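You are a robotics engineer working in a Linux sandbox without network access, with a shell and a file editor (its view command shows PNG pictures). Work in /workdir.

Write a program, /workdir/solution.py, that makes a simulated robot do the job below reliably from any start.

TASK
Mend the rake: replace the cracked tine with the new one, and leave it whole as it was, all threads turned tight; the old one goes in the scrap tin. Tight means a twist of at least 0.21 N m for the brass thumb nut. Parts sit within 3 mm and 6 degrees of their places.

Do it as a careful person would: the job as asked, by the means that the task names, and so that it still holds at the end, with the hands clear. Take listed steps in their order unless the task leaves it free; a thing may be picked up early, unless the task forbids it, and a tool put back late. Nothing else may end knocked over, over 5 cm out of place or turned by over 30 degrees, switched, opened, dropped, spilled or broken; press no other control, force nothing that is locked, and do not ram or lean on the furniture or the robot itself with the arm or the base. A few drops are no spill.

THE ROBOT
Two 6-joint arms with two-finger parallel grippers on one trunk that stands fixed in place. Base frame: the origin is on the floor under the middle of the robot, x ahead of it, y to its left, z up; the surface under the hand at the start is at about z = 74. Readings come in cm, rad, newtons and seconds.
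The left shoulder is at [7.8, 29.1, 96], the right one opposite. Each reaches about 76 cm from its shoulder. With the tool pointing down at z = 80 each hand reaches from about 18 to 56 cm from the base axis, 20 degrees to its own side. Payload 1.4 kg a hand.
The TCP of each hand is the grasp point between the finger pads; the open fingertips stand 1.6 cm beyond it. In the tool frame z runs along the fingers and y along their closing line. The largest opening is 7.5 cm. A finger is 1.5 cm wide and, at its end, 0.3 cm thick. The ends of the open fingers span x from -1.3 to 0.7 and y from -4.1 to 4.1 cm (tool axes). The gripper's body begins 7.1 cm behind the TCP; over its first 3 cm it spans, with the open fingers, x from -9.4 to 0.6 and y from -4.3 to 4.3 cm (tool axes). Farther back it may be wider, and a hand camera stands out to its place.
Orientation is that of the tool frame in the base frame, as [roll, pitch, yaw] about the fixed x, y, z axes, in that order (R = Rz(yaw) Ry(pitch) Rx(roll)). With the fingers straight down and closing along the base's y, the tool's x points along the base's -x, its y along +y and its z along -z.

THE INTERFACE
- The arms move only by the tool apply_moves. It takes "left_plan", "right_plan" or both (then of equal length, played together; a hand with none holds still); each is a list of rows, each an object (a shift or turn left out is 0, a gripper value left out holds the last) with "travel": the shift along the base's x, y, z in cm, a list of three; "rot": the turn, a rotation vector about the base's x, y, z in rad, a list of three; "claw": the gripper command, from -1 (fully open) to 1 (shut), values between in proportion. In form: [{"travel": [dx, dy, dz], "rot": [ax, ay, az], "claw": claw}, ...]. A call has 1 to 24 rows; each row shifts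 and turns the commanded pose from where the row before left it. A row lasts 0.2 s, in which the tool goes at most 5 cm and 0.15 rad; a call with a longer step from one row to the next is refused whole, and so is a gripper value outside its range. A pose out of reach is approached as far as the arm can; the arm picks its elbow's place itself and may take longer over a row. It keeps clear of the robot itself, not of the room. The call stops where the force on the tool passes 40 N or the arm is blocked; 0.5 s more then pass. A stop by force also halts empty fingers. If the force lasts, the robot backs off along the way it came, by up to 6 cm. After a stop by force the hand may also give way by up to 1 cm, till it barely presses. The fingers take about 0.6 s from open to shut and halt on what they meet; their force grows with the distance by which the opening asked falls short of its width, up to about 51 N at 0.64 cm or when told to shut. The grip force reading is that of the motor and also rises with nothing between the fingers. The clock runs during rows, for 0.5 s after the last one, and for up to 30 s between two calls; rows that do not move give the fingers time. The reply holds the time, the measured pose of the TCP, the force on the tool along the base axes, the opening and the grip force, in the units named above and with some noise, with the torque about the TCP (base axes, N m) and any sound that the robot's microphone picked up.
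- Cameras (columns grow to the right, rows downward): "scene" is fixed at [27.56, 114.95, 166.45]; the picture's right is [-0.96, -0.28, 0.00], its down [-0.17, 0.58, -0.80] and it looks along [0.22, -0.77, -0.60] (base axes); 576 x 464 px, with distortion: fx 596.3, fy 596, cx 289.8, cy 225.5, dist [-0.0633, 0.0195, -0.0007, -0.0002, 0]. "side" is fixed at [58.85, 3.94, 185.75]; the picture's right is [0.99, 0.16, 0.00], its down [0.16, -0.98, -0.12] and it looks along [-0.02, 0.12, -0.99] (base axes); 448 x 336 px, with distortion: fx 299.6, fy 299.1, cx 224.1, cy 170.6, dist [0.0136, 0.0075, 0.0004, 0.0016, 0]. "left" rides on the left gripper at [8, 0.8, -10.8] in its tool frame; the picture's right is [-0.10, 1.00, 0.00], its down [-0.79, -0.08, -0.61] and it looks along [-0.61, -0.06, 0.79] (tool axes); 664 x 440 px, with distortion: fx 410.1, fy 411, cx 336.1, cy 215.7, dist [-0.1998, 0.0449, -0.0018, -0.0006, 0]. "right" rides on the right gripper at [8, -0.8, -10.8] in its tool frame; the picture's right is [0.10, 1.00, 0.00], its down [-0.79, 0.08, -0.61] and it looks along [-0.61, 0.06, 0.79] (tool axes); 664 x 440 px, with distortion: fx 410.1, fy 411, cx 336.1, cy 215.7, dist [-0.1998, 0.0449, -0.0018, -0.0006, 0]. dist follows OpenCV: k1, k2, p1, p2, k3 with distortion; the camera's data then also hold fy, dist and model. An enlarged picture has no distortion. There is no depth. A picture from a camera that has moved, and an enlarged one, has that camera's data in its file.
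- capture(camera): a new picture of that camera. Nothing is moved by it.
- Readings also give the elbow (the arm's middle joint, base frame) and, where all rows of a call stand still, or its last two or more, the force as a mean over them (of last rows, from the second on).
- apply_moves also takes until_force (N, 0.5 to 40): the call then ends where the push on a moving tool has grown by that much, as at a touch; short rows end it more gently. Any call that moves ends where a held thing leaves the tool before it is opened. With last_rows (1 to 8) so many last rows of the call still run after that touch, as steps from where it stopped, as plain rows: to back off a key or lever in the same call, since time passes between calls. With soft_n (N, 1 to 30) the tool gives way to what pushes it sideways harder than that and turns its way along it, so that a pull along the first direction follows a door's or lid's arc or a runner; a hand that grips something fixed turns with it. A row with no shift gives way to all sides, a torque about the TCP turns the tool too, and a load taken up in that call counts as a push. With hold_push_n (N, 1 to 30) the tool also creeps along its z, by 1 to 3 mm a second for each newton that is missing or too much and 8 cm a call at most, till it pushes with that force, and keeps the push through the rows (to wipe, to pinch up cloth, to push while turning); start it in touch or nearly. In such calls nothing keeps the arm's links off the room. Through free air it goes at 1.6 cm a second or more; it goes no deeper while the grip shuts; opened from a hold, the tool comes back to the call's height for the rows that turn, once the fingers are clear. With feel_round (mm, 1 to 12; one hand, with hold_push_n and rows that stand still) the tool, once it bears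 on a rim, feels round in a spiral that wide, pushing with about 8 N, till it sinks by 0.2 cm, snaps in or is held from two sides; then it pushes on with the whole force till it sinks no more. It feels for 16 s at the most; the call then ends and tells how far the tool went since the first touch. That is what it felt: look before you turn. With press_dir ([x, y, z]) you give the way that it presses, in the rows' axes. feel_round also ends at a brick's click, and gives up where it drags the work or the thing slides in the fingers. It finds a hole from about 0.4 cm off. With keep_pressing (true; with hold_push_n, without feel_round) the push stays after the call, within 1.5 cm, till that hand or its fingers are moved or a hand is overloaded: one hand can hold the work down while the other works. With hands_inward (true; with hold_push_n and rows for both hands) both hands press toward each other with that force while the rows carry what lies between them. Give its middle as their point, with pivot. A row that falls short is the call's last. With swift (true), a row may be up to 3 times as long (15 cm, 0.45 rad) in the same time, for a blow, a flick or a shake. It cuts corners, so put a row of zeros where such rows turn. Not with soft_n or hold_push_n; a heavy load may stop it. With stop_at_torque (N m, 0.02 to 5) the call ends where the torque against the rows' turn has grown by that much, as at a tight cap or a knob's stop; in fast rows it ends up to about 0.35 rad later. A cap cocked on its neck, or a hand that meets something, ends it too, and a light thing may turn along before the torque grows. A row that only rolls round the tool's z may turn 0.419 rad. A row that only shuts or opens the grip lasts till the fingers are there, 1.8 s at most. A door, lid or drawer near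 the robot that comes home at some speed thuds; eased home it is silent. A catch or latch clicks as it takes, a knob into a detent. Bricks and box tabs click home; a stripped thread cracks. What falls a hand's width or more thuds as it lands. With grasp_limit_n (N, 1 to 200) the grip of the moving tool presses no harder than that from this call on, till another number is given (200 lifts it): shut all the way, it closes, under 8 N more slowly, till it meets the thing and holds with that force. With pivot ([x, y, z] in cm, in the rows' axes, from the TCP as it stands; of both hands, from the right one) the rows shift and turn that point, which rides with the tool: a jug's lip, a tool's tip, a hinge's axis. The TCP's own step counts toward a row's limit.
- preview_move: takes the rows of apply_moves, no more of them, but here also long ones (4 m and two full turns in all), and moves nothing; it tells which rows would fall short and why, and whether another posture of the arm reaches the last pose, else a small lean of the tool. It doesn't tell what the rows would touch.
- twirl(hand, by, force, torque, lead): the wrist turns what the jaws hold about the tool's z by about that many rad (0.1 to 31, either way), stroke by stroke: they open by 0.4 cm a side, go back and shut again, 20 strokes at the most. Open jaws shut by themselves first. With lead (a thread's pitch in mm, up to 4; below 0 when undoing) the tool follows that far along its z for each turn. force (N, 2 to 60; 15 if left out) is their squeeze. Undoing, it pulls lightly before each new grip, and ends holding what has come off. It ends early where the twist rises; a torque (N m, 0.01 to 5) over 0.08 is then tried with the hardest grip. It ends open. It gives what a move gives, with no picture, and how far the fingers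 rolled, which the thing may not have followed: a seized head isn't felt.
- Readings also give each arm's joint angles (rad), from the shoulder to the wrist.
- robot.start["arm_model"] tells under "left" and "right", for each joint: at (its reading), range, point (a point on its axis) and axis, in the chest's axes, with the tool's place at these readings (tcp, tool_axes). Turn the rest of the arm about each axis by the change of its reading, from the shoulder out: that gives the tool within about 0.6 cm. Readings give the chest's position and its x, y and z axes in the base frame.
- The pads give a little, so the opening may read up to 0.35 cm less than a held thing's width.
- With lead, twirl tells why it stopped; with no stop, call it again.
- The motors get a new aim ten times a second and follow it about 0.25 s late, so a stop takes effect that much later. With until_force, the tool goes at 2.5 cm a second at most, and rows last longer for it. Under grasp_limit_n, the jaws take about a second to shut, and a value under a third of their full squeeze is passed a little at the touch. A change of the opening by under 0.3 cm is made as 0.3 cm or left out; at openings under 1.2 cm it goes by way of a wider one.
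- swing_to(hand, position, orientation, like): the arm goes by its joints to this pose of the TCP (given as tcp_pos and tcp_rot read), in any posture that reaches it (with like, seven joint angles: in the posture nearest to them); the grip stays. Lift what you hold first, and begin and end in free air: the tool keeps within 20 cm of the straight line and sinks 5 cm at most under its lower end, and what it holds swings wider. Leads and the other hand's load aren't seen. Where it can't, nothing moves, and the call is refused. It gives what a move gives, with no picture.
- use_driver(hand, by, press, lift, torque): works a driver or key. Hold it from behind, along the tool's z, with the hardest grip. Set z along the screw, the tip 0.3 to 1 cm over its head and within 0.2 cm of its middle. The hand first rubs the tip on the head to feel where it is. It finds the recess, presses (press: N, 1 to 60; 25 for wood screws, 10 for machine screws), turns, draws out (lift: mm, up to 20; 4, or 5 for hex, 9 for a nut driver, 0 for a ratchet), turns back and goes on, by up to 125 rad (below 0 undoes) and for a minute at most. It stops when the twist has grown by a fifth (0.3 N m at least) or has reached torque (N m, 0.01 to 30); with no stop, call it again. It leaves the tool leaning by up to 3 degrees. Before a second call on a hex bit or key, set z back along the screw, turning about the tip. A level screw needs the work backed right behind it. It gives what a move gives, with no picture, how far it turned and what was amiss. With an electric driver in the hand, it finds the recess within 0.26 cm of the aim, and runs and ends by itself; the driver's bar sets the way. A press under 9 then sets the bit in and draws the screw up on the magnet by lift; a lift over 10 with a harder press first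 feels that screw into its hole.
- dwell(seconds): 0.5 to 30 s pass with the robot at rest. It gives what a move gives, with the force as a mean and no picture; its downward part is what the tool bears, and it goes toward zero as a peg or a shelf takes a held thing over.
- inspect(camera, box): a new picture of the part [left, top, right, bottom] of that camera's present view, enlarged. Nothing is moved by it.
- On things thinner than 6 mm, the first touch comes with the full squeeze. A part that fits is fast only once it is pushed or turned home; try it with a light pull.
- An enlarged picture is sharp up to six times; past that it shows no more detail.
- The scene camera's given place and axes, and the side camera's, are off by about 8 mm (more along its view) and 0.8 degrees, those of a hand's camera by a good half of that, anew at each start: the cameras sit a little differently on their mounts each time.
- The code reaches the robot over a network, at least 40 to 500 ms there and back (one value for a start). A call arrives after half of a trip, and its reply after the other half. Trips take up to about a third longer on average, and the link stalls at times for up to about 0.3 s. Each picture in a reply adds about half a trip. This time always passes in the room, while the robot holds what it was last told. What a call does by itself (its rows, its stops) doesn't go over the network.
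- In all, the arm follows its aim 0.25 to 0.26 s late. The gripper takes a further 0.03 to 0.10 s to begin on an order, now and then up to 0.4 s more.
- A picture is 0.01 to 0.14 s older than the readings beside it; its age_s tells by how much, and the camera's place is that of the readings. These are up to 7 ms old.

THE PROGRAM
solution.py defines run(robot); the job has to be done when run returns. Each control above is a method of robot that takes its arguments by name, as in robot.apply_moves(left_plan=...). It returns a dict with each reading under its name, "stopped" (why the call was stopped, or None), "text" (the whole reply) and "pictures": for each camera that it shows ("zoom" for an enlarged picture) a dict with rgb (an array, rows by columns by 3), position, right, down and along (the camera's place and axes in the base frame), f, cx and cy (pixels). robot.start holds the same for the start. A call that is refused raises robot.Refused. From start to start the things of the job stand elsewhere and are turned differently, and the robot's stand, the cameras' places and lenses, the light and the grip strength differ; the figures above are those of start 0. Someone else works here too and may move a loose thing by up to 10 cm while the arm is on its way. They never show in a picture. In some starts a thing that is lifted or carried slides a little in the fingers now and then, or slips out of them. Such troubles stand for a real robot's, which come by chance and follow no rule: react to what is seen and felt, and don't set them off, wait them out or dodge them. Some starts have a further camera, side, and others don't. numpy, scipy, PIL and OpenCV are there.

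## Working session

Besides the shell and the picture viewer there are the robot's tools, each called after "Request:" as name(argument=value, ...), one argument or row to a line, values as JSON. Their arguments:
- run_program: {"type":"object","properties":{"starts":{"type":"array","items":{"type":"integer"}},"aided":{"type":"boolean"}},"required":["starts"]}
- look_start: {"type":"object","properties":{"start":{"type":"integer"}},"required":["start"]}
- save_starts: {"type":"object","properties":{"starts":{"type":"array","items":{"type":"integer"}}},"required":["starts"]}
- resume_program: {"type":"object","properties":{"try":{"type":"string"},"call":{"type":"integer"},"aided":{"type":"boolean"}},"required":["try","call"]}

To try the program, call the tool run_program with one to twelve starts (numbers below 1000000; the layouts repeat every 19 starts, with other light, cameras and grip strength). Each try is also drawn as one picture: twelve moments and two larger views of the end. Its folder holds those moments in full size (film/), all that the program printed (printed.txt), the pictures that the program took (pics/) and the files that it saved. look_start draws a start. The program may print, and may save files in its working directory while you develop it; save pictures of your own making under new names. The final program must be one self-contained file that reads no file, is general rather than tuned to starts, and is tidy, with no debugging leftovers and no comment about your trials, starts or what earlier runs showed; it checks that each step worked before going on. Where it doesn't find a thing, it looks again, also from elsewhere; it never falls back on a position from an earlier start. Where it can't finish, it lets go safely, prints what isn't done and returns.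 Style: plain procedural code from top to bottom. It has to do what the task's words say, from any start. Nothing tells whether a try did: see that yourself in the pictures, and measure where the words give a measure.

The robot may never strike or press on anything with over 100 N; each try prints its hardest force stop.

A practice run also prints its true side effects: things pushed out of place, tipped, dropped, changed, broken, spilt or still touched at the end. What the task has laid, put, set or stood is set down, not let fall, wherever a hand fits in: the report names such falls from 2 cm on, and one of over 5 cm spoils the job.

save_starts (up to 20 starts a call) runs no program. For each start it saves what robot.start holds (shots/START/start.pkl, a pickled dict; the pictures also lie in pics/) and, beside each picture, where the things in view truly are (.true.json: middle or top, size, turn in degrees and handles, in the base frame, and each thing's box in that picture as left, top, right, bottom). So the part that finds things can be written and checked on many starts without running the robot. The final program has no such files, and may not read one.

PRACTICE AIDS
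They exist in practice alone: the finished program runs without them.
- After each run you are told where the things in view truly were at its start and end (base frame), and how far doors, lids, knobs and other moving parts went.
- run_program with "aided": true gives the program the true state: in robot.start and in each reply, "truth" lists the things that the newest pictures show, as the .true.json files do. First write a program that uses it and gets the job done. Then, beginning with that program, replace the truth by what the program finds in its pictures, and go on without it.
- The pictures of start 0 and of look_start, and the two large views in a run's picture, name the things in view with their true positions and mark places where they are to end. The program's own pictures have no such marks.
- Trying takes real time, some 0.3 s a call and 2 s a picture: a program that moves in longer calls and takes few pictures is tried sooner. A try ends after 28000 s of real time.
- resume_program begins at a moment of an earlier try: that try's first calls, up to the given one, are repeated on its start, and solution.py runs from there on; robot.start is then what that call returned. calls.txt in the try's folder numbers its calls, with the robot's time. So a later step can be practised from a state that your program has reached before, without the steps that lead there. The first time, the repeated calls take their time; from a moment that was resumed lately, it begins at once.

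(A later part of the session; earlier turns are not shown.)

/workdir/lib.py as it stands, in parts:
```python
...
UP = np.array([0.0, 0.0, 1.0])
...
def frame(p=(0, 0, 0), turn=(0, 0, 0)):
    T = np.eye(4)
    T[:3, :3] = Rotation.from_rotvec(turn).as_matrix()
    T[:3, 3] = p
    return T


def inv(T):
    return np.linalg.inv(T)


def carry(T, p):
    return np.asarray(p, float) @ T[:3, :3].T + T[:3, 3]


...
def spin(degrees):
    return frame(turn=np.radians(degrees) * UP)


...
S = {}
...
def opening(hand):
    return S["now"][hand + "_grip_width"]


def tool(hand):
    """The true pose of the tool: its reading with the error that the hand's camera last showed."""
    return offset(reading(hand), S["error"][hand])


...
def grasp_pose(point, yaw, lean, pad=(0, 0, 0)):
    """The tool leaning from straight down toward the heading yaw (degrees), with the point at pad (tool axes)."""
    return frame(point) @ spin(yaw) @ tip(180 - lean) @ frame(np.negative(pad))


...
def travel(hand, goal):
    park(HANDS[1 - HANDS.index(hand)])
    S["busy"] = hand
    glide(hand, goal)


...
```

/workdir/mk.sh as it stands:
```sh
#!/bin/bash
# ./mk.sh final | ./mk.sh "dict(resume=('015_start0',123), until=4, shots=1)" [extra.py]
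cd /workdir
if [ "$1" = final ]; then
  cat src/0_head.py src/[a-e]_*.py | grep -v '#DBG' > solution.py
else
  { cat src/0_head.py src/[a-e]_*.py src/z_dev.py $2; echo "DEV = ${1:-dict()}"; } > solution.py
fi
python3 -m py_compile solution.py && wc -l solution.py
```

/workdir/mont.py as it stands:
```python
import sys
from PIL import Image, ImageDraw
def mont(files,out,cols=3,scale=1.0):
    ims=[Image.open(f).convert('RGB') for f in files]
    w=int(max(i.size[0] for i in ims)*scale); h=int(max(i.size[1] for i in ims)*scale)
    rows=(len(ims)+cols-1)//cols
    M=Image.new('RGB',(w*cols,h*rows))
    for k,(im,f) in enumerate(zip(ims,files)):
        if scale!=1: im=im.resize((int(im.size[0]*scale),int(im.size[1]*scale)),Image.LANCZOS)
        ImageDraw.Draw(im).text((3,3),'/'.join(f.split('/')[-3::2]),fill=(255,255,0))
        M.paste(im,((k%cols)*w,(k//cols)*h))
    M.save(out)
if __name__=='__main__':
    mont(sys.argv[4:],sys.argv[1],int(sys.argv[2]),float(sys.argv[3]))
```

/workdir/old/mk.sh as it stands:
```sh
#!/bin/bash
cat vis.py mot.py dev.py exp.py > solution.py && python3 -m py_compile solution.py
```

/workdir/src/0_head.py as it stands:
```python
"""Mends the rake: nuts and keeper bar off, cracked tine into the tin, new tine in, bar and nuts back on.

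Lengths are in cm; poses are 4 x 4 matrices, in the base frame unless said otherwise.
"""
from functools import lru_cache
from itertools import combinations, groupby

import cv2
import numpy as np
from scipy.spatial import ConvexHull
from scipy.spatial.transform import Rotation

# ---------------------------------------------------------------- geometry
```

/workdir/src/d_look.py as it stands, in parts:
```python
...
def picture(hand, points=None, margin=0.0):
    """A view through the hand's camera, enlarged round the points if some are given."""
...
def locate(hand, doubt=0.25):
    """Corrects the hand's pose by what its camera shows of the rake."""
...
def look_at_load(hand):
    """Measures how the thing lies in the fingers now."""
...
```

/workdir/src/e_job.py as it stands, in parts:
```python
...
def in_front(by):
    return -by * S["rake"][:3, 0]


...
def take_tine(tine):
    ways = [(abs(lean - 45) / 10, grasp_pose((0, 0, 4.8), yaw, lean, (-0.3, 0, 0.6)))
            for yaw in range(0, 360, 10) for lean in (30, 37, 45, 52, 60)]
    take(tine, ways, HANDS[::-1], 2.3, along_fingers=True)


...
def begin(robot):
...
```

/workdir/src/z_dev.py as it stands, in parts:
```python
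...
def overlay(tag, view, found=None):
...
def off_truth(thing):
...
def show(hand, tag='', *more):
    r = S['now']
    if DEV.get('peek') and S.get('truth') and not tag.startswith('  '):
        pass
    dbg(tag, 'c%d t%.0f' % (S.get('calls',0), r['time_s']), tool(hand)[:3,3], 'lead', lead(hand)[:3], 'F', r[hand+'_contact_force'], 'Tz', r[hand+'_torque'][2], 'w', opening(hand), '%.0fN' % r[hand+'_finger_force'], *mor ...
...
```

```bash
cd /workdir; grep -v "stroke \|pull" runs/016_start1/log.txt | cut -c1-230 | head -150
```

```text
===== find the rake, the new tine and the tin
KEEP at call 0 cpu 0
      [1 calibrate] share 0.95 n 150 x [0.11 0.19 -0.47] [-0.19 -0.03 0.26]
      [2 calibrate] share 0.92 n 145 x [0.11 0.20 -0.46] [-0.20 -0.02 0.28]
      [3 calibrate] share 0.95 n 150 x [0.12 0.20 -0.46] [-0.19 -0.05 0.28]
      [4 calibrate] share 0.98 n 145 x [0.70 -0.57 -0.63] [0.09 -0.04 0.00]
      [5 sight_rake] share 0.82 n 104 x [-0.66 -0.74 0.53] [1.64 0.06 0.98]
      [6 calibrate] share 0.95 n 151 x [0.11 0.19 -0.47] [-0.20 -0.03 0.26]
      [7 calibrate] share 0.91 n 143 x [0.11 0.20 -0.47] [-0.20 -0.01 0.28]
      [8 calibrate] share 0.90 n 142 x [0.11 0.19 -0.46] [-0.19 -0.04 0.27]
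      [9 calibrate] share 0.96 n 143 x [0.71 -0.59 -0.63] [-0.02 -0.08 0.02]
      [10 sight_rake] share 0.82 n 128 x [-0.98 -0.48 0.56] [1.62 0.12 3.16]
      [11 calibrate] share 0.95 n 151 x [0.11 0.19 -0.47] [-0.19 -0.04 0.26]
      [12 calibrate] share 0.91 n 144 x [0.11 0.19 -0.46] [-0.21 -0.03 0.27]
      [13 calibrate] share 0.95 n 150 x [0.12 0.19 -0.46] [-0.20 -0.05 0.27]
      [14 calibrate] share 0.97 n 146 x [0.71 -0.58 -0.62] [0.03 -0.11 0.02]
      [15 sight_rake] share 0.87 n 112 x [-0.61 -0.69 0.52] [1.59 -0.03 1.00]
      [16 calibrate] share 0.97 n 153 x [0.12 0.19 -0.47] [-0.19 -0.04 0.27]
      [17 sight_rake] share 0.90 n 117 x [-1.66 1.46 1.19] [-3.49 -0.18 -2.13]
      [18 calibrate] share 0.97 n 145 x [0.71 -0.58 -0.62] [0.04 -0.11 0.01]
      [19 calibrate] share 0.94 n 141 x [0.70 -0.55 -0.63] [0.16 -0.04 0.02]
      [20 calibrate] share 0.94 n 141 x [0.70 -0.57 -0.63] [0.11 -0.04 0.02]
      [21 calibrate] share 0.96 n 152 x [0.11 0.19 -0.47] [-0.19 -0.04 0.26]
      [22 calibrate] share 0.91 n 144 x [0.11 0.20 -0.46] [-0.20 -0.03 0.28]
      [23 calibrate] share 0.95 n 150 x [0.12 0.20 -0.46] [-0.20 -0.05 0.28]
      [24 calibrate] share 0.98 n 147 x [0.71 -0.58 -0.63] [0.03 -0.10 0.01]
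      [25 sight_rake] share 0.85 n 110 x [-0.63 -0.68 0.52] [1.68 0.21 1.15]
      [26 calibrate] share 0.98 n 154 x [0.12 0.19 -0.47] [-0.19 -0.05 0.27]
      [27 sight_rake] share 0.93 n 121 x [-1.86 1.78 1.28] [-3.26 -0.50 -3.79]
      [28 calibrate] share 0.97 n 145 x [0.71 -0.58 -0.62] [0.07 -0.09 0.00]
      [29 calibrate] share 0.91 n 136 x [0.71 -0.54 -0.61] [0.21 -0.09 0.03]
      [30 calibrate] share 0.94 n 141 x [0.70 -0.57 -0.63] [0.10 -0.07 0.02]
      [31 calibrate] share 0.95 n 151 x [0.11 0.19 -0.46] [-0.18 -0.04 0.24]
      [32 sight_rake] share 0.89 n 155 x [-1.32 1.09 1.06] [-3.62 -0.12 -3.12]
      [33 calibrate] share 0.96 n 143 x [0.70 -0.57 -0.62] [0.06 -0.04 0.05]
      [34 calibrate] share 0.91 n 136 x [0.68 -0.56 -0.64] [0.13 0.06 -0.00]
      [35 sight_rake] share 0.81 n 113 x [-0.13 -0.71 0.57] [1.59 0.46 -1.14]
rake [49.53 5.01 74.00] [0.00 0.00 0.37] ([-0.06 0.30 0.05 3.62 0.06 1.12] [0.06 -0.30 -0.06 -1.59 -0.47 1.49])
      [36 locate] share 0.85 n 327 x [-0.19 0.04 0.22] [0.59 -0.53 0.21]
      [37 locate] share 0.90 n 218 x [0.13 -0.10 -0.31] [-0.22 -0.23 -0.28]
      [38 recognise] share 0.92 n 85 x [-0.19 0.01 -0.04] [-0.20 -0.21 -1.31]
      [39 recognise] share 0.49 n 52 x [0.06 -0.00 0.97] [-0.03 4.11 -2.46]
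      [40 recognise] share 0.26 n 30 x [-0.74 0.04 0.24] [0.01 0.57 -2.46]
      [41 recognise] share 0.26 n 31 x [-0.81 0.03 0.33] [0.08 0.33 -12.30]
      [42 locate] share 0.85 n 163 x [0.10 -0.33 0.04] [-0.19 -0.14 0.31]
      [43 recognise] share 0.65 n 97 x [0.07 -0.09 -0.19] [-0.99 3.72 -0.56]
      [44 recognise] share 0.65 n 97 x [0.07 -0.09 -0.18] [-0.82 3.75 4.45]
      [45 recognise] share 0.65 n 97 x [0.07 -0.09 -0.18] [-1.14 3.68 -5.53]
      [46 recognise] share 0.66 n 99 x [0.07 -0.09 -0.19] [-0.69 3.78 9.41]
surveyed ((new tine {true [38.9, -9.7, 78.8] yaw -79.0 tilt 0 err [-0.03 -0.03 -0.04] tilt 0 age 0}) (scrap tin {true [58.5, -21.0, 75.5] yaw -90.0 tilt 0 err [0.42 -0.01 -0.19] tilt 4 age 0}))
===== take the right nut off
KEEP at call 140 cpu 11
strokes right 20 0 112
      [47 locate] share 0.93 n 169 x [-0.22 0.36 -0.04] [0.33 0.25 0.14]
free spot [40.59 -1.85 74.00] 0.18
strokes right 20 0 112
      [49 locate] share 0.90 n 345 x [0.15 -0.11 0.20] [-0.20 -0.28 -0.34]
      [50 look_again] share 0.95 n 195 x [-0.17 -0.01 0.15] [-0.24 0.58 -0.90]
reached c150 t272 [48.94 -4.92 80.66] lead [-0.05 -0.26 -0.49] F (0.20 0.40 0.50) Tz 0.03 w 3.91 0N right nut [-0.06 -0.06 -0.04] {true [49.5, -5.0, 79.1] yaw -90.0 tilt 0 err [-0.17 -0.01 0.20] tilt 1 age 4}
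      [51 locate] share 0.84 n 296 x [0.02 0.03 -0.07] [0.22 -0.32 0.10]
      [52 gauge_nut] share 0.93 n 233 x [-0.06 -0.01 0.03] [-0.09 0.56 -0.24]
   gauge [-0.25 -0.02 0.19] {true [49.5, -5.0, 79.1] yaw -90.0 tilt 0 err [-0.00 -0.00 0.24] tilt 0 age 0}
      [53 locate] share 0.86 n 310 x [-0.10 0.17 0.03] [0.05 0.00 0.24]
      [54 gauge_nut] share 0.94 n 236 x [-0.14 -0.00 0.08] [-0.14 0.30 -1.32]
   gauge [-0.15 -0.00 0.27] {true [49.5, -5.0, 79.3] yaw -5.0 tilt 0 err [-0.00 -0.00 0.12] tilt 0 age 0}
      [55 locate] share 0.86 n 302 x [-0.04 0.02 0.05] [-0.25 0.44 -0.00]
      [56 gauge_nut] share 0.97 n 245 x [-0.17 0.01 0.13] [-0.06 0.34 1.37]
   gauge [-0.18 0.01 0.40] {true [49.5, -5.0, 79.5] yaw 80.0 tilt 0 err [-0.00 -0.00 0.05] tilt 0 age 0}
      [57 locate] share 0.84 n 305 x [0.02 -0.01 0.01] [-0.16 0.12 -0.07]
      [58 gauge_nut] share 0.96 n 243 x [-0.17 -0.00 0.13] [-0.07 0.27 -0.50]
   gauge [-0.18 -0.00 0.53] {true [49.5, -5.0, 79.6] yaw 166.0 tilt 0 err [-0.00 -0.00 0.08] tilt 0 age 0}
      [59 locate] share 0.83 n 305 x [-0.02 0.03 0.03] [-0.05 0.12 0.01]
      [60 gauge_nut] share 0.97 n 246 x [-0.18 -0.01 0.14] [0.04 0.28 -0.94]
   gauge [-0.18 -0.01 0.67] {true [49.5, -5.0, 79.8] yaw -106.0 tilt 0 err [-0.00 -0.00 0.02] tilt 0 age 0}
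  lift c228 t490 [49.68 -5.77 83.41] lead [0.04 0.33 0.72] F (0.10 -0.20 -1.50) Tz 0.03 w 2.87 50N [0.00 0.00 0.50] [-0.00 -0.00 -0.00] {true [49.5, -5.0, 79.8] yaw -106.0 tilt 0 err [-0.07 -0.31 2.33] tilt 1 age 19}
      [61 look_at_load] share 0.90 n 176 x [-0.06 -0.10 0.12] [-0.36 0.01 0.54]
letting go c240 t507 [40.90 -2.28 76.12] lead [-0.03 0.06 -0.10] F (-2.30 -0.70 -0.90) Tz -0.05 w 2.87 51N {true [40.8, -1.8, 78.8] yaw -19.0 tilt 0 err [-0.16 -0.02 -3.83] tilt 0 age 10}
      [62 look_again] share 0.98 n 200 x [-0.11 0.07 -0.00] [0.04 0.54 4.18]
let go c243 t509 [40.78 -2.44 79.03] lead [0.09 0.22 0.49] F (-4.40 -3.10 -2.50) Tz -0.04 w 3.86 0N {true [40.8, -1.6, 74.8] yaw -20.0 tilt 0 err [-0.27 -0.15 0.17] tilt 1 age 0}
===== take the left nut off
KEEP at call 243 cpu 15
strokes left 20 -105 7
      [63 locate] share 0.90 n 164 x [-0.17 0.00 0.09] [0.02 0.20 -0.00]
free spot [40.46 14.95 74.00] 0.08
strokes left 20 -105 7
      [65 locate] share 0.81 n 160 x [0.08 0.02 0.14] [-0.13 0.31 0.44]
      [66 look_again] share 0.93 n 196 x [0.04 0.19 0.18] [0.49 -1.04 1.03]
reached c258 t541 [49.65 15.72 80.64] lead [0.03 0.05 -0.05] F (-2.20 0.10 0.60) Tz -0.01 w 3.91 0N left nut [-0.03 0.01 0.01] {true [49.5, 15.0, 79.1] yaw -90.0 tilt 0 err [0.05 0.19 0.23] tilt 1 age 4}
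      [67 locate] share 0.87 n 174 x [-0.06 -0.13 -0.06] [0.04 -0.13 -0.08]
      [68 gauge_nut] share 0.93 n 236 x [0.03 0.11 0.07] [-0.01 -0.11 0.23]
   gauge [0.09 0.31 0.25] {true [49.5, 15.0, 79.1] yaw -90.0 tilt 0 err [0.00 0.00 0.30] tilt 0 age 0}
      [69 locate] share 0.65 n 133 x [-0.02 -0.04 -0.11] [0.01 0.22 -0.28]
      [70 gauge_nut] share 0.89 n 227 x [0.06 0.23 0.14] [-0.34 -0.94 0.77]
   gauge [0.08 0.22 0.39] {true [49.5, 15.0, 79.3] yaw 1.0 tilt 0 err [0.00 0.00 0.24] tilt 0 age 0}
      [71 locate] share 0.57 n 117 x [0.01 0.02 0.05] [0.18 -0.00 -0.11]
      [72 gauge_nut] share 0.90 n 230 x [0.05 0.23 0.13] [-0.58 -0.85 0.84]
   gauge [0.06 0.21 0.52] {true [49.5, 15.0, 79.5] yaw 92.0 tilt 0 err [0.00 0.00 0.17] tilt 0 age 0}
      [73 locate] share 0.58 n 120 x [0.01 -0.01 0.04] [0.29 -0.08 -0.04]
      [74 gauge_nut] share 0.92 n 238 x [0.05 0.25 0.14] [-0.54 -0.73 1.12]
   gauge [0.07 0.24 0.66] {true [49.5, 15.0, 79.6] yaw -176.0 tilt 0 err [0.00 0.00 0.21] tilt 0 age 0}
      [75 locate] share 0.56 n 120 x [-0.00 0.05 0.04] [-0.15 -0.14 0.14]
      [76 gauge_nut] share 0.94 n 241 x [0.05 0.23 0.14] [-0.20 -0.66 0.82]
   gauge [0.07 0.22 0.79] {true [49.5, 15.0, 79.8] yaw -83.0 tilt 0 err [0.00 0.00 0.14] tilt 0 age 0}
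  lift c334 t754 [48.60 15.20 83.52] lead [0.41 -0.12 0.78] F (0.40 0.10 -0.80) Tz -0.02 w 2.90 42N [0.00 0.00 0.50] [0.00 0.00 0.00] {true [49.5, 15.0, 79.8] yaw -83.0 tilt 0 err [-0.25 0.19 2.38] tilt 1 age 16}
      [77 look_at_load] share 0.89 n 191 x [-0.38 0.10 0.20] [0.62 0.81 0.04]
letting go c346 t770 [40.25 14.80 76.16] lead [0.02 0.02 -0.14] F (0.20 1.00 1.40) Tz -0.08 w 2.90 42N {true [40.2, 15.3, 78.3] yaw 6.0 tilt 2 err [0.35 -0.38 -3.28] tilt 0 age 10}
      [78 look_again] share 0.99 n 203 x [0.15 0.08 0.04] [0.27 -0.10 1.30]
let go c349 t772 [40.06 14.98 79.17] lead [0.21 -0.16 0.35] F (-2.90 1.50 -0.60) Tz 0.01 w 3.91 0N {true [40.8, 14.8, 74.8] yaw 5.0 tilt 0 err [-0.10 0.20 0.27] tilt 0 age 0}
===== take the keeper bar off
KEEP at call 349 cpu 19
      [79 locate] share 0.95 n 119 x [-0.07 -0.00 -0.06] [-0.25 0.35 0.13]
free spot [34.86 14.92 74.00] 0.16
take keeper bar left ([49.53 5.54 79.03] yaw -89.63 lean 25.00)
      [81 locate] share 0.71 n 160 x [-0.02 0.02 0.33] [-0.27 0.12 0.16]
      [82 look_again] share 1.00 n 51 x [-0.02 0.03 0.02] [-0.16 -0.21 0.07]
reached c361 t794 [49.49 5.59 79.06] lead [0.10 -0.06 0.15] F (-1.00 0.60 -0.20) Tz 0.05 w 4.80 0N keeper bar [0.01 -0.02 -0.01] {true [49.4, 4.9, 77.9] yaw -90.0 tilt 0 err [0.08 0.13 0.02] tilt 0 age 4}
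  lift c363 t796 [49.51 5.60 79.21] lead [0.08 -0.07 1.00] F (0.30 -0.90 -3.00) Tz 0.01 w 3.16 44N [0.00 0.00 7.30] [0.00 0.00 0.00] {true [49.4, 4.9, 77.9] yaw -90.0 tilt 0 err [0.09 0.18 0.15] tilt 0 age 6}
  lift c364 t798 [49.51 5.61 80.13] lead [0.10 -0.12 1.08] F (1.20 -0.30 -2.70) Tz -0.03 w 3.16 45N [0.03 -0.05 7.17] [-0.00 -0.11 0.16] {true [49.4, 4.9, 77.9] yaw -90.0 tilt 0 err [0.09 0.19 1.07] tilt 0 age 7}
  lift c365 t799 [49.52 5.61 81.22] lead [0.11 -0.17 0.99] F (0.20 0.00 -1.70) Tz -0.05 w 3.16 44N [0.03 -0.06 6.25] [-0.23 -0.22 0.21] {true [49.4, 4.9, 77.9] yaw -90.0 tilt 0 err [0.09 0.20 2.15] tilt 0 age 8}
  lift c366 t800 [49.42 5.61 82.28] lead [0.23 -0.22 0.93] F (2.50 -0.80 -1.90) Tz -0.02 w 3.16 44N [0.02 -0.06 5.16] [-0.34 -0.47 0.21] {true [49.4, 4.9, 77.9] yaw -90.0 tilt 0 err [-0.01 0.20 3.21] tilt 0 age 9}
  lift c367 t802 [49.52 5.53 83.34] lead [0.23 -0.19 0.87] F (1.40 -1.30 -0.80) Tz -0.01 w 3.16 44N [0.12 -0.06 4.10] [-0.34 -0.42 0.13] {true [49.4, 4.9, 77.9] yaw -90.0 tilt 0 err [0.10 0.11 4.28] tilt 0 age 10}
  lift c368 t803 [49.45 5.65 84.07] lead [0.32 -0.29 1.14] F (1.50 -0.40 -2.00) Tz -0.03 w 3.16 44N [0.02 0.02 3.04] [-0.11 -0.20 -0.08] {true [49.4, 4.9, 77.9] yaw -90.0 tilt 0 err [0.03 0.24 5.01] tilt 0 age 11}
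  lift c369 t805 [49.53 5.56 85.13] lead [0.31 -0.28 1.08] F (3.00 0.40 -1.40) Tz -0.03 w 3.16 44N [0.09 -0.10 2.31] [-0.22 -0.35 -0.18] {true [49.4, 4.9, 77.9] yaw -90.0 tilt 0 err [0.11 0.14 6.07] tilt 0 age 12}
  lift c370 t806 [49.52 5.53 86.14] lead [0.33 -0.26 1.07] F (-0.70 0.30 -1.90) Tz -0.02 w 3.16 44N [0.01 -0.01 1.25] [-0.11 -0.09 -0.24] {true [49.4, 4.9, 77.9] yaw -90.0 tilt 0 err [0.10 0.11 7.08] tilt 0 age 13}
      [83 look_at_load] share 0.97 n 164 x [-0.11 -0.29 -0.03] [-0.10 -0.26 -0.03]
letting go c384 t827 [35.07 15.57 75.66] lead [-0.02 0.03 -0.15] F (0.60 -0.60 0.20) Tz 0.02 w 3.16 44N {true [34.6, 15.2, 78.5] yaw -90.0 tilt 1 err [0.39 -0.36 -4.02] tilt 1 age 11}
      [84 look_again] share 0.92 n 143 x [0.13 0.21 -0.15] [1.05 -0.30 -0.00]
let go c387 t829 [34.77 15.65 78.79] lead [0.28 -0.05 0.22] F (-2.20 0.40 -1.40) Tz 0.03 w 4.76 0N {true [35.1, 15.1, 74.4] yaw -90.0 tilt 0 err [0.02 -0.05 -0.07] tilt 0 age 0}
===== put the cracked tine in the tin
KEEP at call 387 cpu 20
take cracked tine right ([48.91 2.21 80.81] yaw 0.37 lean 45.00)
      [85 locate] share 0.88 n 370 x [0.02 0.07 0.12] [0.72 0.05 0.32]
      [86 look_again] share 0.78 n 86 x [-0.02 -0.00 -0.01] [-0.03 -0.59 -0.02]
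reached c396 t847 [48.87 2.23 80.75] lead [0.12 0.04 -0.10] F (-1.70 -0.80 -0.20) Tz -0.05 w 2.37 0N cracked tine [0.00 -0.02 0.05] {true [49.5, 2.2, 79.8] yaw -90.0 tilt 0 err [-0.02 -0.00 -0.01] tilt 1 age 3}
  lift c398 t849 [48.88 2.31 81.14] lead [0.11 -0.04 0.51] F (4.10 4.90 -2.60) Tz 0.04 w 0.99 52N [0.00 0.00 2.30] [0.00 -0.00 -0.00] {true [49.5, 2.2, 79.8] yaw -90.0 tilt 0 err [-0.06 0.07 0.30] tilt 0 age 5}
  lift c399 t850 [48.91 2.09 82.07] lead [0.10 0.07 0.58] F (-1.00 0.00 -0.10) Tz 0.01 w 0.99 51N [0.03 -0.14 1.99] [0.16 -0.24 -0.11] {true [49.5, 2.2, 79.8] yaw -90.0 tilt 0 err [-0.03 -0.15 1.23] tilt 0 age 6}
  lift c400 t852 [48.92 2.09 83.02] lead [0.09 0.13 0.63] F (0.50 0.70 -0.70) Tz -0.03 w 0.99 51N [0.00 0.08 1.06] [0.28 -0.35 0.01] {true [49.5, 2.2, 79.8] yaw -90.0 tilt 0 err [-0.02 -0.16 2.18] tilt 0 age 7}
lay 3.20 ([58.86 -20.25 77.54] yaw 67.63 lean 32.21)
      [87 look_again] share 0.69 n 30 x [0.05 -0.48 -1.01] [0.34 -0.79 1.33]
      [88 look_at_load] share 0.95 n 67 x [-0.06 0.04 -0.11] [-0.67 -0.26 0.52]
laying c413 t874 [59.10 -20.86 77.36] lead [-0.07 -0.04 -0.10] F (6.30 2.40 -0.50) Tz -0.04 w 0.99 50N {true [59.2, -20.1, 83.2] yaw -22.0 tilt 59 err [0.00 -1.45 -6.89] tilt 59 age 9}
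      [89 locate] share 0.96 n 24 x [0.23 -0.37 -0.10] [-1.80 -0.22 -0.57]
      [90 locate] share 0.96 n 24 x [0.38 -0.39 0.01] [-1.95 0.22 -0.20]
      [91 recognise] share 0.95 n 183 x [-0.42 0.17 0.28] [-2.09 0.47 -4.00]
      [92 recognise] share 0.53 n 102 x [-0.40 -0.63 0.31] [-1.34 -0.19 -1.85]
      [93 recognise] share 0.95 n 181 x [-0.43 0.17 0.29] [-2.08 0.76 5.93]
      [94 recognise] share 0.55 n 108 x [-0.42 -0.37 0.32] [-3.94 -0.32 5.75]
===== set the new tine in
KEEP at call 421 cpu 22
take new tine right ([38.43 -10.09 79.78] yaw 28.69 lean 45.09)
```

```bash
cd /workdir && grep -v "stroke \|pull" runs/016_start1/log.txt | cut -c1-230 | tail -n +151 | head -70; grep "stroke \|pull" runs/016_start1/log.txt | cut -c1-120 | head -34
```

```text
      [95 locate] share 0.86 n 164 x [-0.12 0.08 -0.06] [-0.33 0.16 0.13]
      [96 look_again] share 0.66 n 79 x [0.21 0.05 -0.08] [0.46 -0.02 -0.13]
reached c431 t902 [38.63 -10.00 79.64] lead [-0.16 -0.13 -0.05] F (0.80 0.00 0.00) Tz -0.04 w 2.37 0N new tine [0.01 -0.05 0.04] {true [38.9, -9.7, 78.8] yaw -79.0 tilt 0 err [0.18 0.02 -0.12] tilt 0 age 5}
  lift c433 t905 [38.41 -10.17 80.39] lead [0.06 0.04 0.20] F (0.00 0.30 -1.00) Tz 0.00 w 0.97 51N [0.00 0.00 2.30] [0.00 -0.00 -0.00] {true [38.9, -9.7, 78.8] yaw -79.0 tilt 0 err [0.03 -0.07 0.69] tilt 0 age 7}
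  lift c434 t906 [38.45 -10.20 81.27] lead [0.14 0.14 0.32] F (0.00 -0.30 -1.00) Tz -0.02 w 0.97 51N [0.15 0.09 1.49] [0.05 -0.10 0.00] {true [38.9, -9.7, 78.8] yaw -79.0 tilt 0 err [0.07 -0.10 1.57] tilt 0 age 8}
  lift c435 t908 [38.52 -10.14 82.03] lead [0.16 0.18 0.32] F (-0.30 0.10 -1.90) Tz -0.02 w 0.97 51N [0.11 0.12 0.61] [0.25 -0.32 0.09] {true [38.9, -9.7, 78.8] yaw -79.0 tilt 0 err [0.14 -0.04 2.33] tilt 0 age 9}
      [97 locate] share 0.83 n 165 x [0.05 -0.29 0.11] [0.01 0.65 -0.13]
      [98 look_at_load] share 0.78 n 55 x [-0.08 0.15 -0.08] [-0.44 -0.41 -0.04]
line up c438 t913 [44.89 1.80 83.02] lead [0.11 -0.05 -0.11] F (-2.30 -1.20 0.30) Tz 0.00 w 0.97 51N {true [44.8, 2.4, 82.2] yaw -16.0 tilt 2 err [-0.01 0.30 -0.16] tilt 1 age 0}
      [99 locate] share 0.90 n 103 x [-0.01 -0.07 -0.03] [-0.10 -0.11 -0.05]
      [100 look_at_load] share 0.92 n 24 x [-0.03 -0.21 0.12] [0.59 0.22 0.01]
      [101 look_at_load] share 0.96 n 20 x [-0.03 -0.23 0.10] [1.47 0.31 0.01]
TROUBLE the hand's camera does not make out the new tine
KEEP at call 443 cpu 24
      [102 locate] share 0.83 n 152 x [-0.14 0.22 -0.01] [0.30 0.14 0.51]
      [103 look_at_load] share 0.79 n 56 x [0.00 0.03 -0.00] [0.01 -0.05 -0.02]
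line up c447 t921 [45.42 1.08 83.79] lead [-0.15 0.00 -0.33] F (1.40 -0.40 1.20) Tz 0.03 w 0.97 51N {true [45.3, 1.6, 82.9] yaw -17.0 tilt 1 err [0.01 0.41 -0.09] tilt 1 age 0}
      [104 locate] share 0.92 n 78 x [0.20 -0.23 0.04] [-0.77 0.06 -1.01]
      [105 look_at_load] share 0.82 n 35 x [0.06 -0.02 -0.06] [0.01 -0.05 -0.03]
line up c452 t926 [48.46 1.80 82.62] lead [0.72 -0.33 -0.34] F (-7.40 -2.10 0.20) Tz 0.00 w 0.97 51N {true [48.4, 2.4, 81.8] yaw -16.0 tilt 1 err [-0.03 0.30 -0.21] tilt 1 age 0}
lined up c462 t938 [49.46 1.29 82.83] lead [0.18 0.14 0.40] F (0.10 -0.60 -1.10) Tz 0.03 w 0.97 51N [0.06 0.05 0.02] {true [48.4, 2.4, 81.8] yaw -16.0 tilt 1 err [1.00 -0.23 -0.02] tilt 1 age 10}
sunk c467 t945 [49.78 1.51 81.77] lead [-0.57 -0.24 -1.22] F (6.50 1.70 2.10) Tz 0.00 w 0.97 51N 0.94 [-0.31 -0.26 -0.94] {true [48.4, 2.4, 81.8] yaw -16.0 tilt 1 err [1.33 0.00 -1.06] tilt 1 age 15}
sunk c469 t951 [49.80 1.62 81.71] lead [-0.72 -0.64 -1.61] F (-0.90 -0.70 2.60) Tz -0.05 w 0.97 51N 0.89 [-0.31 -0.44 -0.89] {true [48.4, 2.4, 81.8] yaw -16.0 tilt 1 err [1.34 0.13 -1.11] tilt 2 age 17}
sunk c470 t956 [49.82 1.66 81.72] lead [-0.74 -0.68 -1.62] F (2.00 1.60 4.30) Tz 0.04 w 0.97 51N 0.90 [-0.33 -0.48 -0.90] {true [48.4, 2.4, 81.8] yaw -16.0 tilt 1 err [1.36 0.17 -1.10] tilt 2 age 18}
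sunk c471 t961 [49.81 1.64 81.71] lead [-0.73 -0.66 -1.61] F (1.70 1.10 3.40) Tz -0.01 w 0.97 51N 0.89 [-0.31 -0.46 -0.89] {true [48.4, 2.4, 81.8] yaw -16.0 tilt 1 err [1.35 0.15 -1.11] tilt 2 age 19}
TROUBLE the tine does not go into its hole
KEEP at call 471 cpu 24
      [106 locate] share 0.86 n 158 x [-0.15 0.08 -0.08] [0.74 -0.04 0.70]
      [107 look_at_load] share 0.83 n 59 x [-0.21 0.18 0.00] [-0.04 0.18 -0.03]
line up c475 t966 [45.47 0.96 83.67] lead [-0.26 0.25 -0.30] F (-6.20 -2.70 1.40) Tz -0.06 w 0.97 51N {true [45.3, 1.5, 82.7] yaw -16.0 tilt 1 err [-0.09 0.53 -0.08] tilt 1 age 0}
      [108 locate] share 0.85 n 79 x [0.02 0.06 0.00] [-0.18 -0.52 -0.31]
      [109 look_at_load] share 0.90 n 26 x [0.13 -0.10 0.06] [1.39 -0.26 -0.02]
line up c488 t980 [49.82 1.26 83.41] lead [0.07 -0.07 -0.12] F (-5.50 -1.80 0.70) Tz -0.04 w 0.97 51N {true [49.6, 2.0, 82.6] yaw -16.0 tilt 1 err [0.07 0.22 -0.16] tilt 2 age 0}
lined up c491 t984 [49.64 1.19 82.73] lead [-0.03 -0.04 -0.27] F (0.40 -0.30 1.30) Tz 0.00 w 0.97 51N [0.04 0.03 0.06] {true [49.6, 2.0, 82.6] yaw -16.0 tilt 1 err [-0.12 0.13 -0.86] tilt 1 age 3}
sunk c495 t989 [49.86 1.52 81.82] lead [-0.61 -0.41 -1.39] F (2.10 0.20 3.40) Tz -0.03 w 0.97 51N 1.03 [-0.29 -0.33 -1.03] {true [49.6, 2.0, 82.6] yaw -16.0 tilt 1 err [0.12 0.46 -1.77] tilt 1 age 7}
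sunk c496 t994 [49.87 1.54 81.82] lead [-0.62 -0.43 -1.39] F (2.00 -0.30 3.40) Tz 0.01 w 0.97 51N 1.04 [-0.30 -0.36 -1.04] {true [49.6, 2.0, 82.6] yaw -16.0 tilt 1 err [0.13 0.48 -1.77] tilt 1 age 8}
sunk c497 t999 [49.93 1.62 81.83] lead [-0.68 -0.51 -1.40] F (1.60 0.40 2.70) Tz -0.01 w 0.97 51N 1.05 [-0.37 -0.45 -1.05] {true [49.6, 2.0, 82.6] yaw -16.0 tilt 1 err [0.19 0.56 -1.75] tilt 2 age 9}
sunk c498 t1004 [49.84 1.66 81.84] lead [-0.59 -0.55 -1.41] F (4.00 0.90 3.70) Tz 0.05 w 0.97 51N 1.06 [-0.27 -0.50 -1.06] {true [49.6, 2.0, 82.6] yaw -16.0 tilt 1 err [0.10 0.61 -1.74] tilt 2 age 10}
TROUBLE the tine does not go into its hole
KEEP at call 498 cpu 25
      [110 locate] share 0.83 n 153 x [-0.09 0.08 0.01] [0.21 0.46 0.51]
      [111 look_at_load] share 0.81 n 57 x [0.03 0.02 -0.02] [-1.54 0.16 -0.04]
line up c502 t1008 [45.43 1.15 83.64] lead [-0.18 0.01 -0.37] F (1.10 0.20 2.00) Tz 0.05 w 0.97 51N {true [45.3, 1.7, 82.8] yaw -16.0 tilt 1 err [0.03 0.44 -0.18] tilt 2 age 0}
      [112 locate] share 0.86 n 81 x [0.19 -0.15 0.02] [-0.28 0.27 -0.37]
      [113 look_at_load] share 0.89 n 30 x [-0.03 -0.09 0.05] [1.18 0.19 -0.01]
line up c515 t1022 [49.28 1.47 82.52] lead [0.07 -0.02 -0.08] F (-6.40 -1.50 0.50) Tz -0.03 w 0.97 50N {true [49.2, 2.1, 81.7] yaw -14.0 tilt 0 err [-0.07 0.26 -0.12] tilt 1 age 0}
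lined up c516 t1024 [49.64 1.27 82.75] lead [0.07 -0.04 -0.09] F (-3.10 0.30 0.30) Tz -0.02 w 0.97 51N [0.00 -0.01 -0.01] {true [49.2, 2.1, 81.7] yaw -14.0 tilt 0 err [0.29 0.05 0.11] tilt 1 age 1}
sunk c521 t1030 [49.85 1.48 81.77] lead [-0.37 -0.55 -1.62] F (2.00 0.10 5.10) Tz 0.01 w 0.97 51N 1.04 [-0.24 -0.26 -1.04] {true [49.2, 2.1, 81.7] yaw -14.0 tilt 0 err [0.51 0.27 -0.87] tilt 1 age 6}
sunk c522 t1035 [49.92 1.56 81.76] lead [-0.44 -0.63 -1.61] F (1.20 1.30 3.90) Tz -0.01 w 0.97 51N 1.03 [-0.32 -0.34 -1.03] {true [49.2, 2.1, 81.7] yaw -14.0 tilt 0 err [0.58 0.35 -0.88] tilt 1 age 7}
sunk c523 t1040 [49.97 1.60 81.77] lead [-0.49 -0.67 -1.62] F (2.00 0.50 3.40) Tz 0.00 w 0.97 51N 1.04 [-0.39 -0.40 -1.04] {true [49.2, 2.1, 81.7] yaw -14.0 tilt 0 err [0.63 0.39 -0.86] tilt 2 age 8}
sunk c524 t1045 [50.01 1.62 81.78] lead [-0.53 -0.69 -1.63] F (2.00 1.00 4.20) Tz -0.05 w 0.97 50N 1.05 [-0.45 -0.42 -1.05] {true [49.2, 2.1, 81.7] yaw -14.0 tilt 0 err [0.68 0.41 -0.85] tilt 2 age 9}
TROUBLE the tine does not go into its hole
KEEP at call 524 cpu 26
 stroke 0 c153 t276 [49.52 -5.55 80.75] lead [0.13 -0.18 -0.50] F (0.20 0.20 0.60) Tz -0.09 w 2.91 47N {true [49.5, -5.0
 stroke 1 c156 t286 [49.55 -5.46 80.70] lead [0.19 -0.02 -0.27] F (6.50 3.20 0.10) Tz -0.08 w 2.86 43N {true [49.5, -5.0
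 stroke 2 c158 t296 [49.57 -5.52 80.63] lead [0.17 0.04 -0.20] F (3.80 3.10 0.40) Tz -0.10 w 2.86 41N {true [49.5, -5.0,
 stroke 3 c160 t304 [49.52 -5.44 80.63] lead [0.22 -0.04 -0.20] F (1.20 1.60 0.00) Tz -0.06 w 2.90 42N {true [49.5, -5.0
 stroke 4 c166 t316 [49.67 -5.76 80.80] lead [0.08 0.32 -0.05] F (6.40 3.40 -0.20) Tz -0.03 w 2.90 41N {true [49.5, -5.0
 stroke 5 c169 t327 [49.68 -5.72 80.69] lead [0.07 0.28 -0.23] F (-7.80 -3.70 -0.80) Tz -0.04 w 2.84 51N {true [49.5, -5
 stroke 6 c171 t336 [49.64 -5.64 80.61] lead [0.11 0.20 -0.15] F (-1.90 -1.00 -0.40) Tz -0.07 w 2.88 43N {true [49.5, -5
 stroke 7 c173 t345 [49.64 -5.68 80.69] lead [0.11 0.24 -0.23] F (-6.90 -2.80 0.40) Tz -0.09 w 2.91 41N {true [49.5, -5.
 stroke 8 c177 t354 [49.60 -5.56 80.67] lead [0.19 0.10 -0.26] F (2.90 0.90 0.00) Tz -0.08 w 2.86 43N {true [49.5, -5.0,
 stroke 9 c181 t366 [49.66 -5.69 80.93] lead [0.16 0.25 0.22] F (-10.40 -5.30 0.50) Tz -0.09 w 2.84 50N {true [49.5, -5.
 stroke 10 c185 t378 [49.68 -5.73 80.67] lead [-0.02 0.15 -0.29] F (-3.50 -1.60 0.80) Tz -0.09 w 2.90 44N {true [49.5, -
 stroke 11 c188 t388 [49.62 -5.64 80.81] lead [0.07 0.17 -0.19] F (-2.90 -2.00 -0.20) Tz -0.10 w 2.90 46N {true [49.5, -
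 stroke 12 c192 t397 [49.61 -5.66 80.88] lead [0.06 0.20 -0.27] F (-0.60 1.30 0.80) Tz -0.07 w 2.84 50N {true [49.5, -5.
     pull 0.15
 stroke 13 c196 t409 [49.69 -5.75 80.73] lead [-0.02 0.29 -0.12] F (-10.10 -5.10 -0.20) Tz -0.10 w 2.87 43N {true [49.5,
     pull 0.20
 stroke 14 c200 t421 [49.71 -5.78 80.79] lead [-0.04 0.32 -0.18] F (-10.00 -5.30 -0.50) Tz -0.12 w 2.90 43N {true [49.5,
     pull 0.17
 stroke 15 c204 t433 [49.65 -5.68 80.70] lead [0.02 0.22 -0.09] F (-3.10 -1.80 0.50) Tz -0.05 w 2.88 45N {true [49.5, -5
     pull 0.16
 stroke 16 c213 t449 [49.62 -5.56 81.42] lead [0.15 0.12 -0.21] F (7.30 3.20 0.40) Tz -0.08 w 2.81 50N {true [49.5, -5.0
     pull 0.09
 stroke 17 c218 t462 [49.67 -5.68 81.27] lead [0.05 0.24 -0.38] F (-6.10 -2.40 0.10) Tz -0.06 w 2.87 44N {true [49.5, -5
     pull 0.18
 stroke 18 c222 t475 [49.71 -5.74 81.12] lead [0.01 0.30 -0.23] F (-11.30 -5.30 -0.30) Tz -0.11 w 2.90 42N {true [49.5, 
     pull 0.19
 stroke 19 c226 t487 [49.77 -5.83 81.08] lead [-0.05 0.39 -0.19] F (-10.70 -4.30 0.40) Tz -0.05 w 2.87 51N {true [49.5, 
     pull 1.61
 stroke 0 c262 t547 [48.89 14.99 80.68] lead [0.05 -0.00 -0.02] F (-4.10 1.80 -0.40) Tz -0.11 w 2.84 43N {true [49.5, 15
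 stroke 1 c264 t556 [49.16 15.05 80.74] lead [-0.22 -0.06 -0.08] F (-4.30 2.60 -0.10) Tz -0.12 w 2.86 42N {true [49.5, 1
 stroke 2 c266 t565 [49.18 15.04 80.84] lead [-0.24 -0.05 -0.18] F (1.20 0.90 -0.10) Tz -0.06 w 2.88 42N {true [49.5, 15
 stroke 3 c268 t573 [49.13 15.07 80.84] lead [-0.19 -0.08 -0.18] F (-6.30 3.10 -0.90) Tz -0.10 w 2.87 51N {true [49.5, 1
 stroke 4 c272 t582 [49.23 15.06 80.93] lead [-0.27 -0.03 -0.16] F (1.80 -0.90 0.20) Tz -0.15 w 2.83 50N {true [49.5, 15
 stroke 5 c274 t591 [49.23 15.06 80.95] lead [-0.27 -0.03 -0.18] F (-3.10 1.80 0.30) Tz -0.10 w 2.86 42N {true [49.5, 15
```

View /workdir/runs/016_start1/film.png

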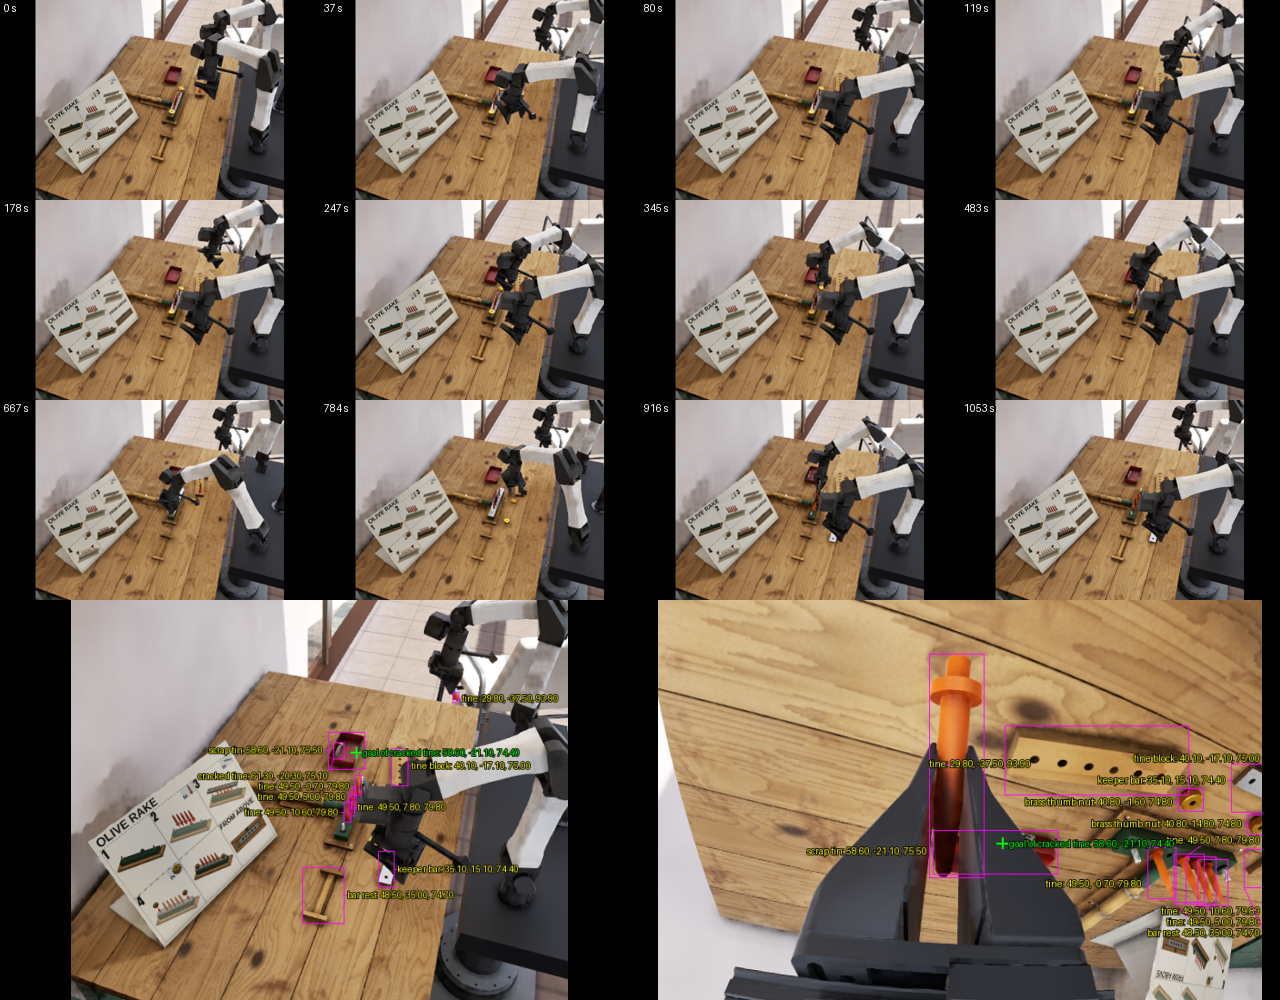

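```bash
cd /workdir && R=runs/016_start1; python3 mont.py v/a.jpg 3 0.8 $R/n096* $R/n097* $R/n098* $R/n099* $R/n100* $R/n103* $R/n105* $R/n087* $R/n046*; ls $R/pics | head -40 | tr '\n' ' '; head -20 $R/calls.txt
```

```text
000_left.json 000_left.png 000_right.json 000_right.png 000_scene.json 000_scene.png 000_side.json 000_side.png 001_right.json 001_right.png 008_zoom.json 008_zoom.png 009_left.json 009_left.png 011_zoom.json 011_zoom.png 012_left.json 012_left.png 015_zoom.json 015_zoom.png 016_left.json 016_left.png 020_zoom.json 020_zoom.png 021_right.json 021_right.png 022_scene.json 022_scene.png 026_zoom.json 026_zoom.png 027_left.json 027_left.png 029_zoom.json 029_zoom.png 030_left.json 030_left.png 033_zoom.json 033_zoom.png 034_left.json 034_left.png 1 0.1 s capture
2 5.5 s apply_moves
3 6.7 s apply_moves
4 12.1 s apply_moves
5 13.1 s apply_moves
6 13.1 s inspect
7 13.3 s capture
8 16.0 s apply_moves
9 16.1 s inspect
10 16.3 s capture
11 19.3 s apply_moves
12 19.4 s inspect
13 19.6 s capture
14 24.0 s apply_moves
15 28.8 s apply_moves
16 28.9 s inspect
17 29.1 s capture
18 29.4 s capture
19 34.4 s apply_moves
20 37.4 s apply_moves
```

View /workdir/v/a.jpg

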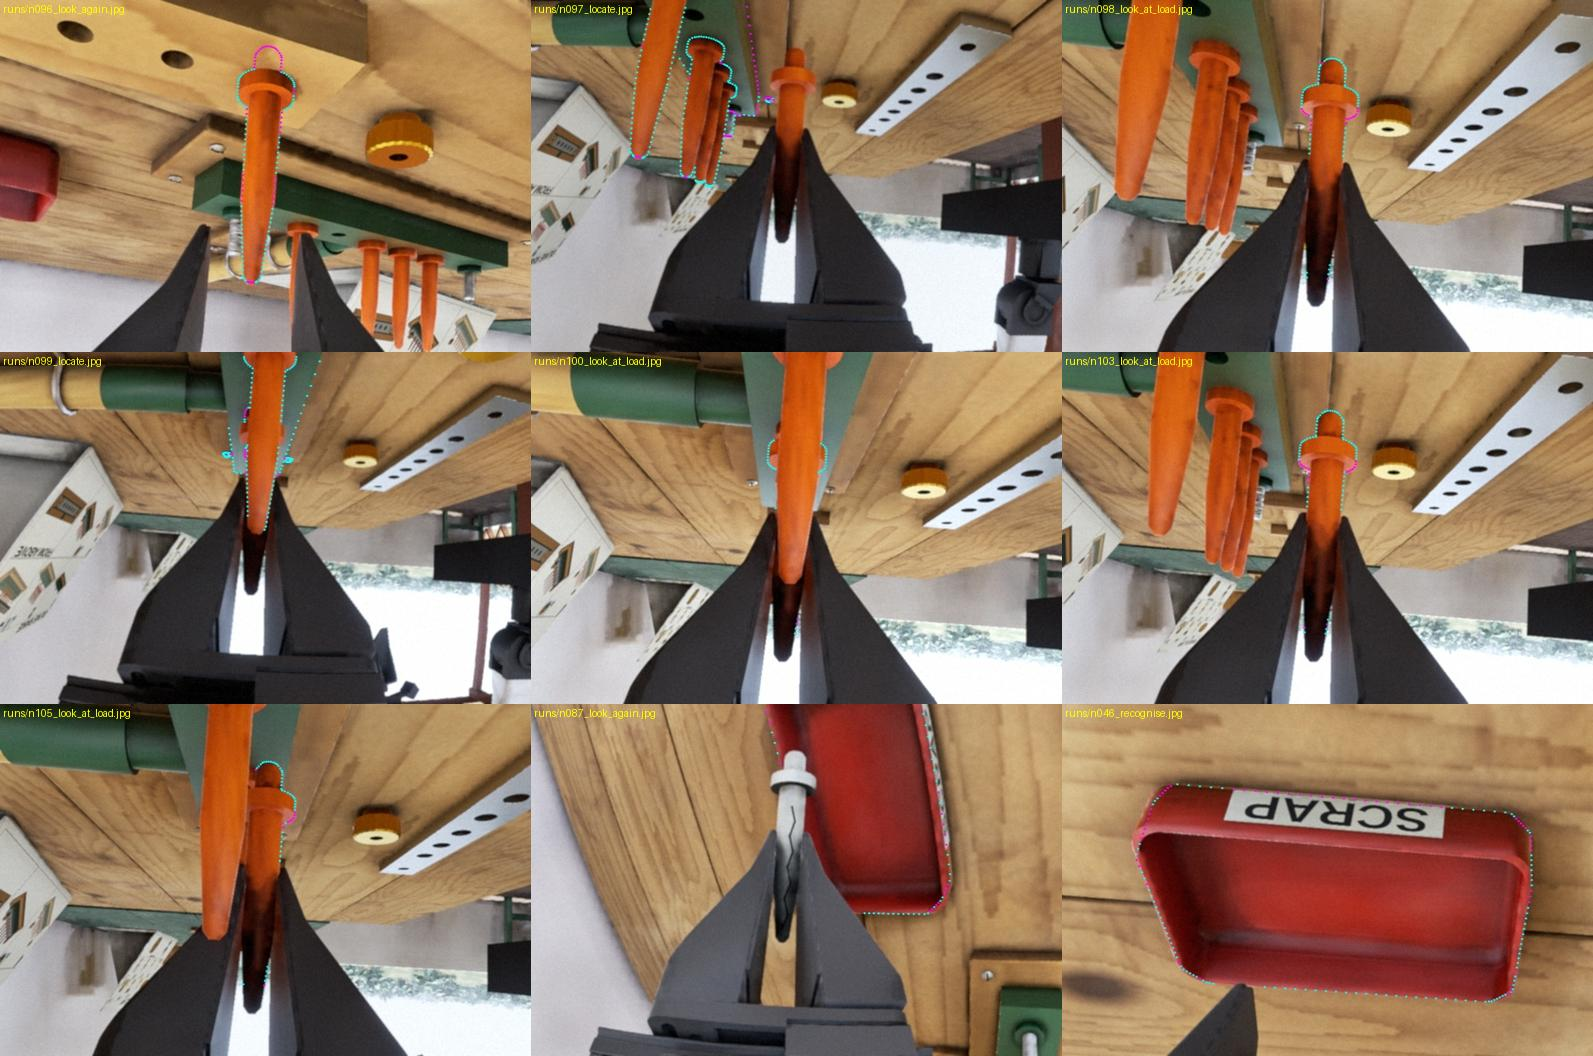

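```bash
cd /workdir && cat > exp.py <<'EOF'

GROUPS=[]
def group(hand, tag, zooms):
    locate(hand,0.4); v=locate(hand)
    views=[picture(hand)]+[picture(hand, np.array([p]), m) for p,m in zooms]
    for v in views[1:]: overlay(tag, v)
    GROUPS.append(dict(tag=tag, hand=hand, tool=tool(hand), width=opening(hand), truth=S.get('truth'), rake=S['rake'], camera=S['camera'][hand], views=[{k: v[k] for k in ('T','f','c','dist','rgb')} for v in views]))
    pickle.dump(GROUPS, open('groups.pkl','wb'))
def run(robot):
    begin(robot)
    R=S['rake']; P=lambda *p: carry(R,p)
    for hand,y,yaw,lean in (('right',-10,20,20),('right',-10,70,30),('left',10,-20,35),('left',10,-80,20)):
        travel(hand, grasp_pose(P(0,y,4),yaw,lean,(-0.5,0,6.5)))
        group(hand,'stud',[(P(0,y,4.2),2.0),(P(0,y*.56,3.3),1.6),(P(0,y*.56,8.3),2.2)])
    hand='right'
    for yaw,lean in ((0,45),(20,20)):
        travel(hand, grasp_pose(P(0,-2.8,4),yaw,lean,(-0.5,0,9)))
        group(hand,'hole',[(P(0,-2.8,3),1.6),(P(0,0,3.3),1.6),(P(0,0,8.3),2.2)])
    t=S['new tine']; take_tine(t)
    for yaw,z in ((0,2.0),(25,4.0)):
        way=inv(t['grip']); way=spin(np.degrees(np.arctan2(way[0, 1], way[1, 1]))) @ way; t['grip']=inv(way)
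        travel(hand, frame(in_front(4.5)+z*UP)@t['seat']@spin(yaw)@way)
        group(hand,'peg',[(carry(tool(hand)@t['grip'],(0,0,1.2)),1.6),(carry(tool(hand)@t['grip'],(0,0,4)),4.5)])
        look_at_load(hand); show(hand,'held',off_truth(t)); GROUPS[-1]['grip']=t['grip']
    pickle.dump(GROUPS, open('groups.pkl','wb'))
EOF
./mk.sh "dict(resume=('016_start1',421))" exp.py; sed -n 419,423p runs/016_start1/calls.txt
```

```text
1473 solution.py
419 885.2 s capture
420 885.7 s capture
421 885.8 s inspect
422 887.6 s apply_moves
423 893.1 s apply_moves
```

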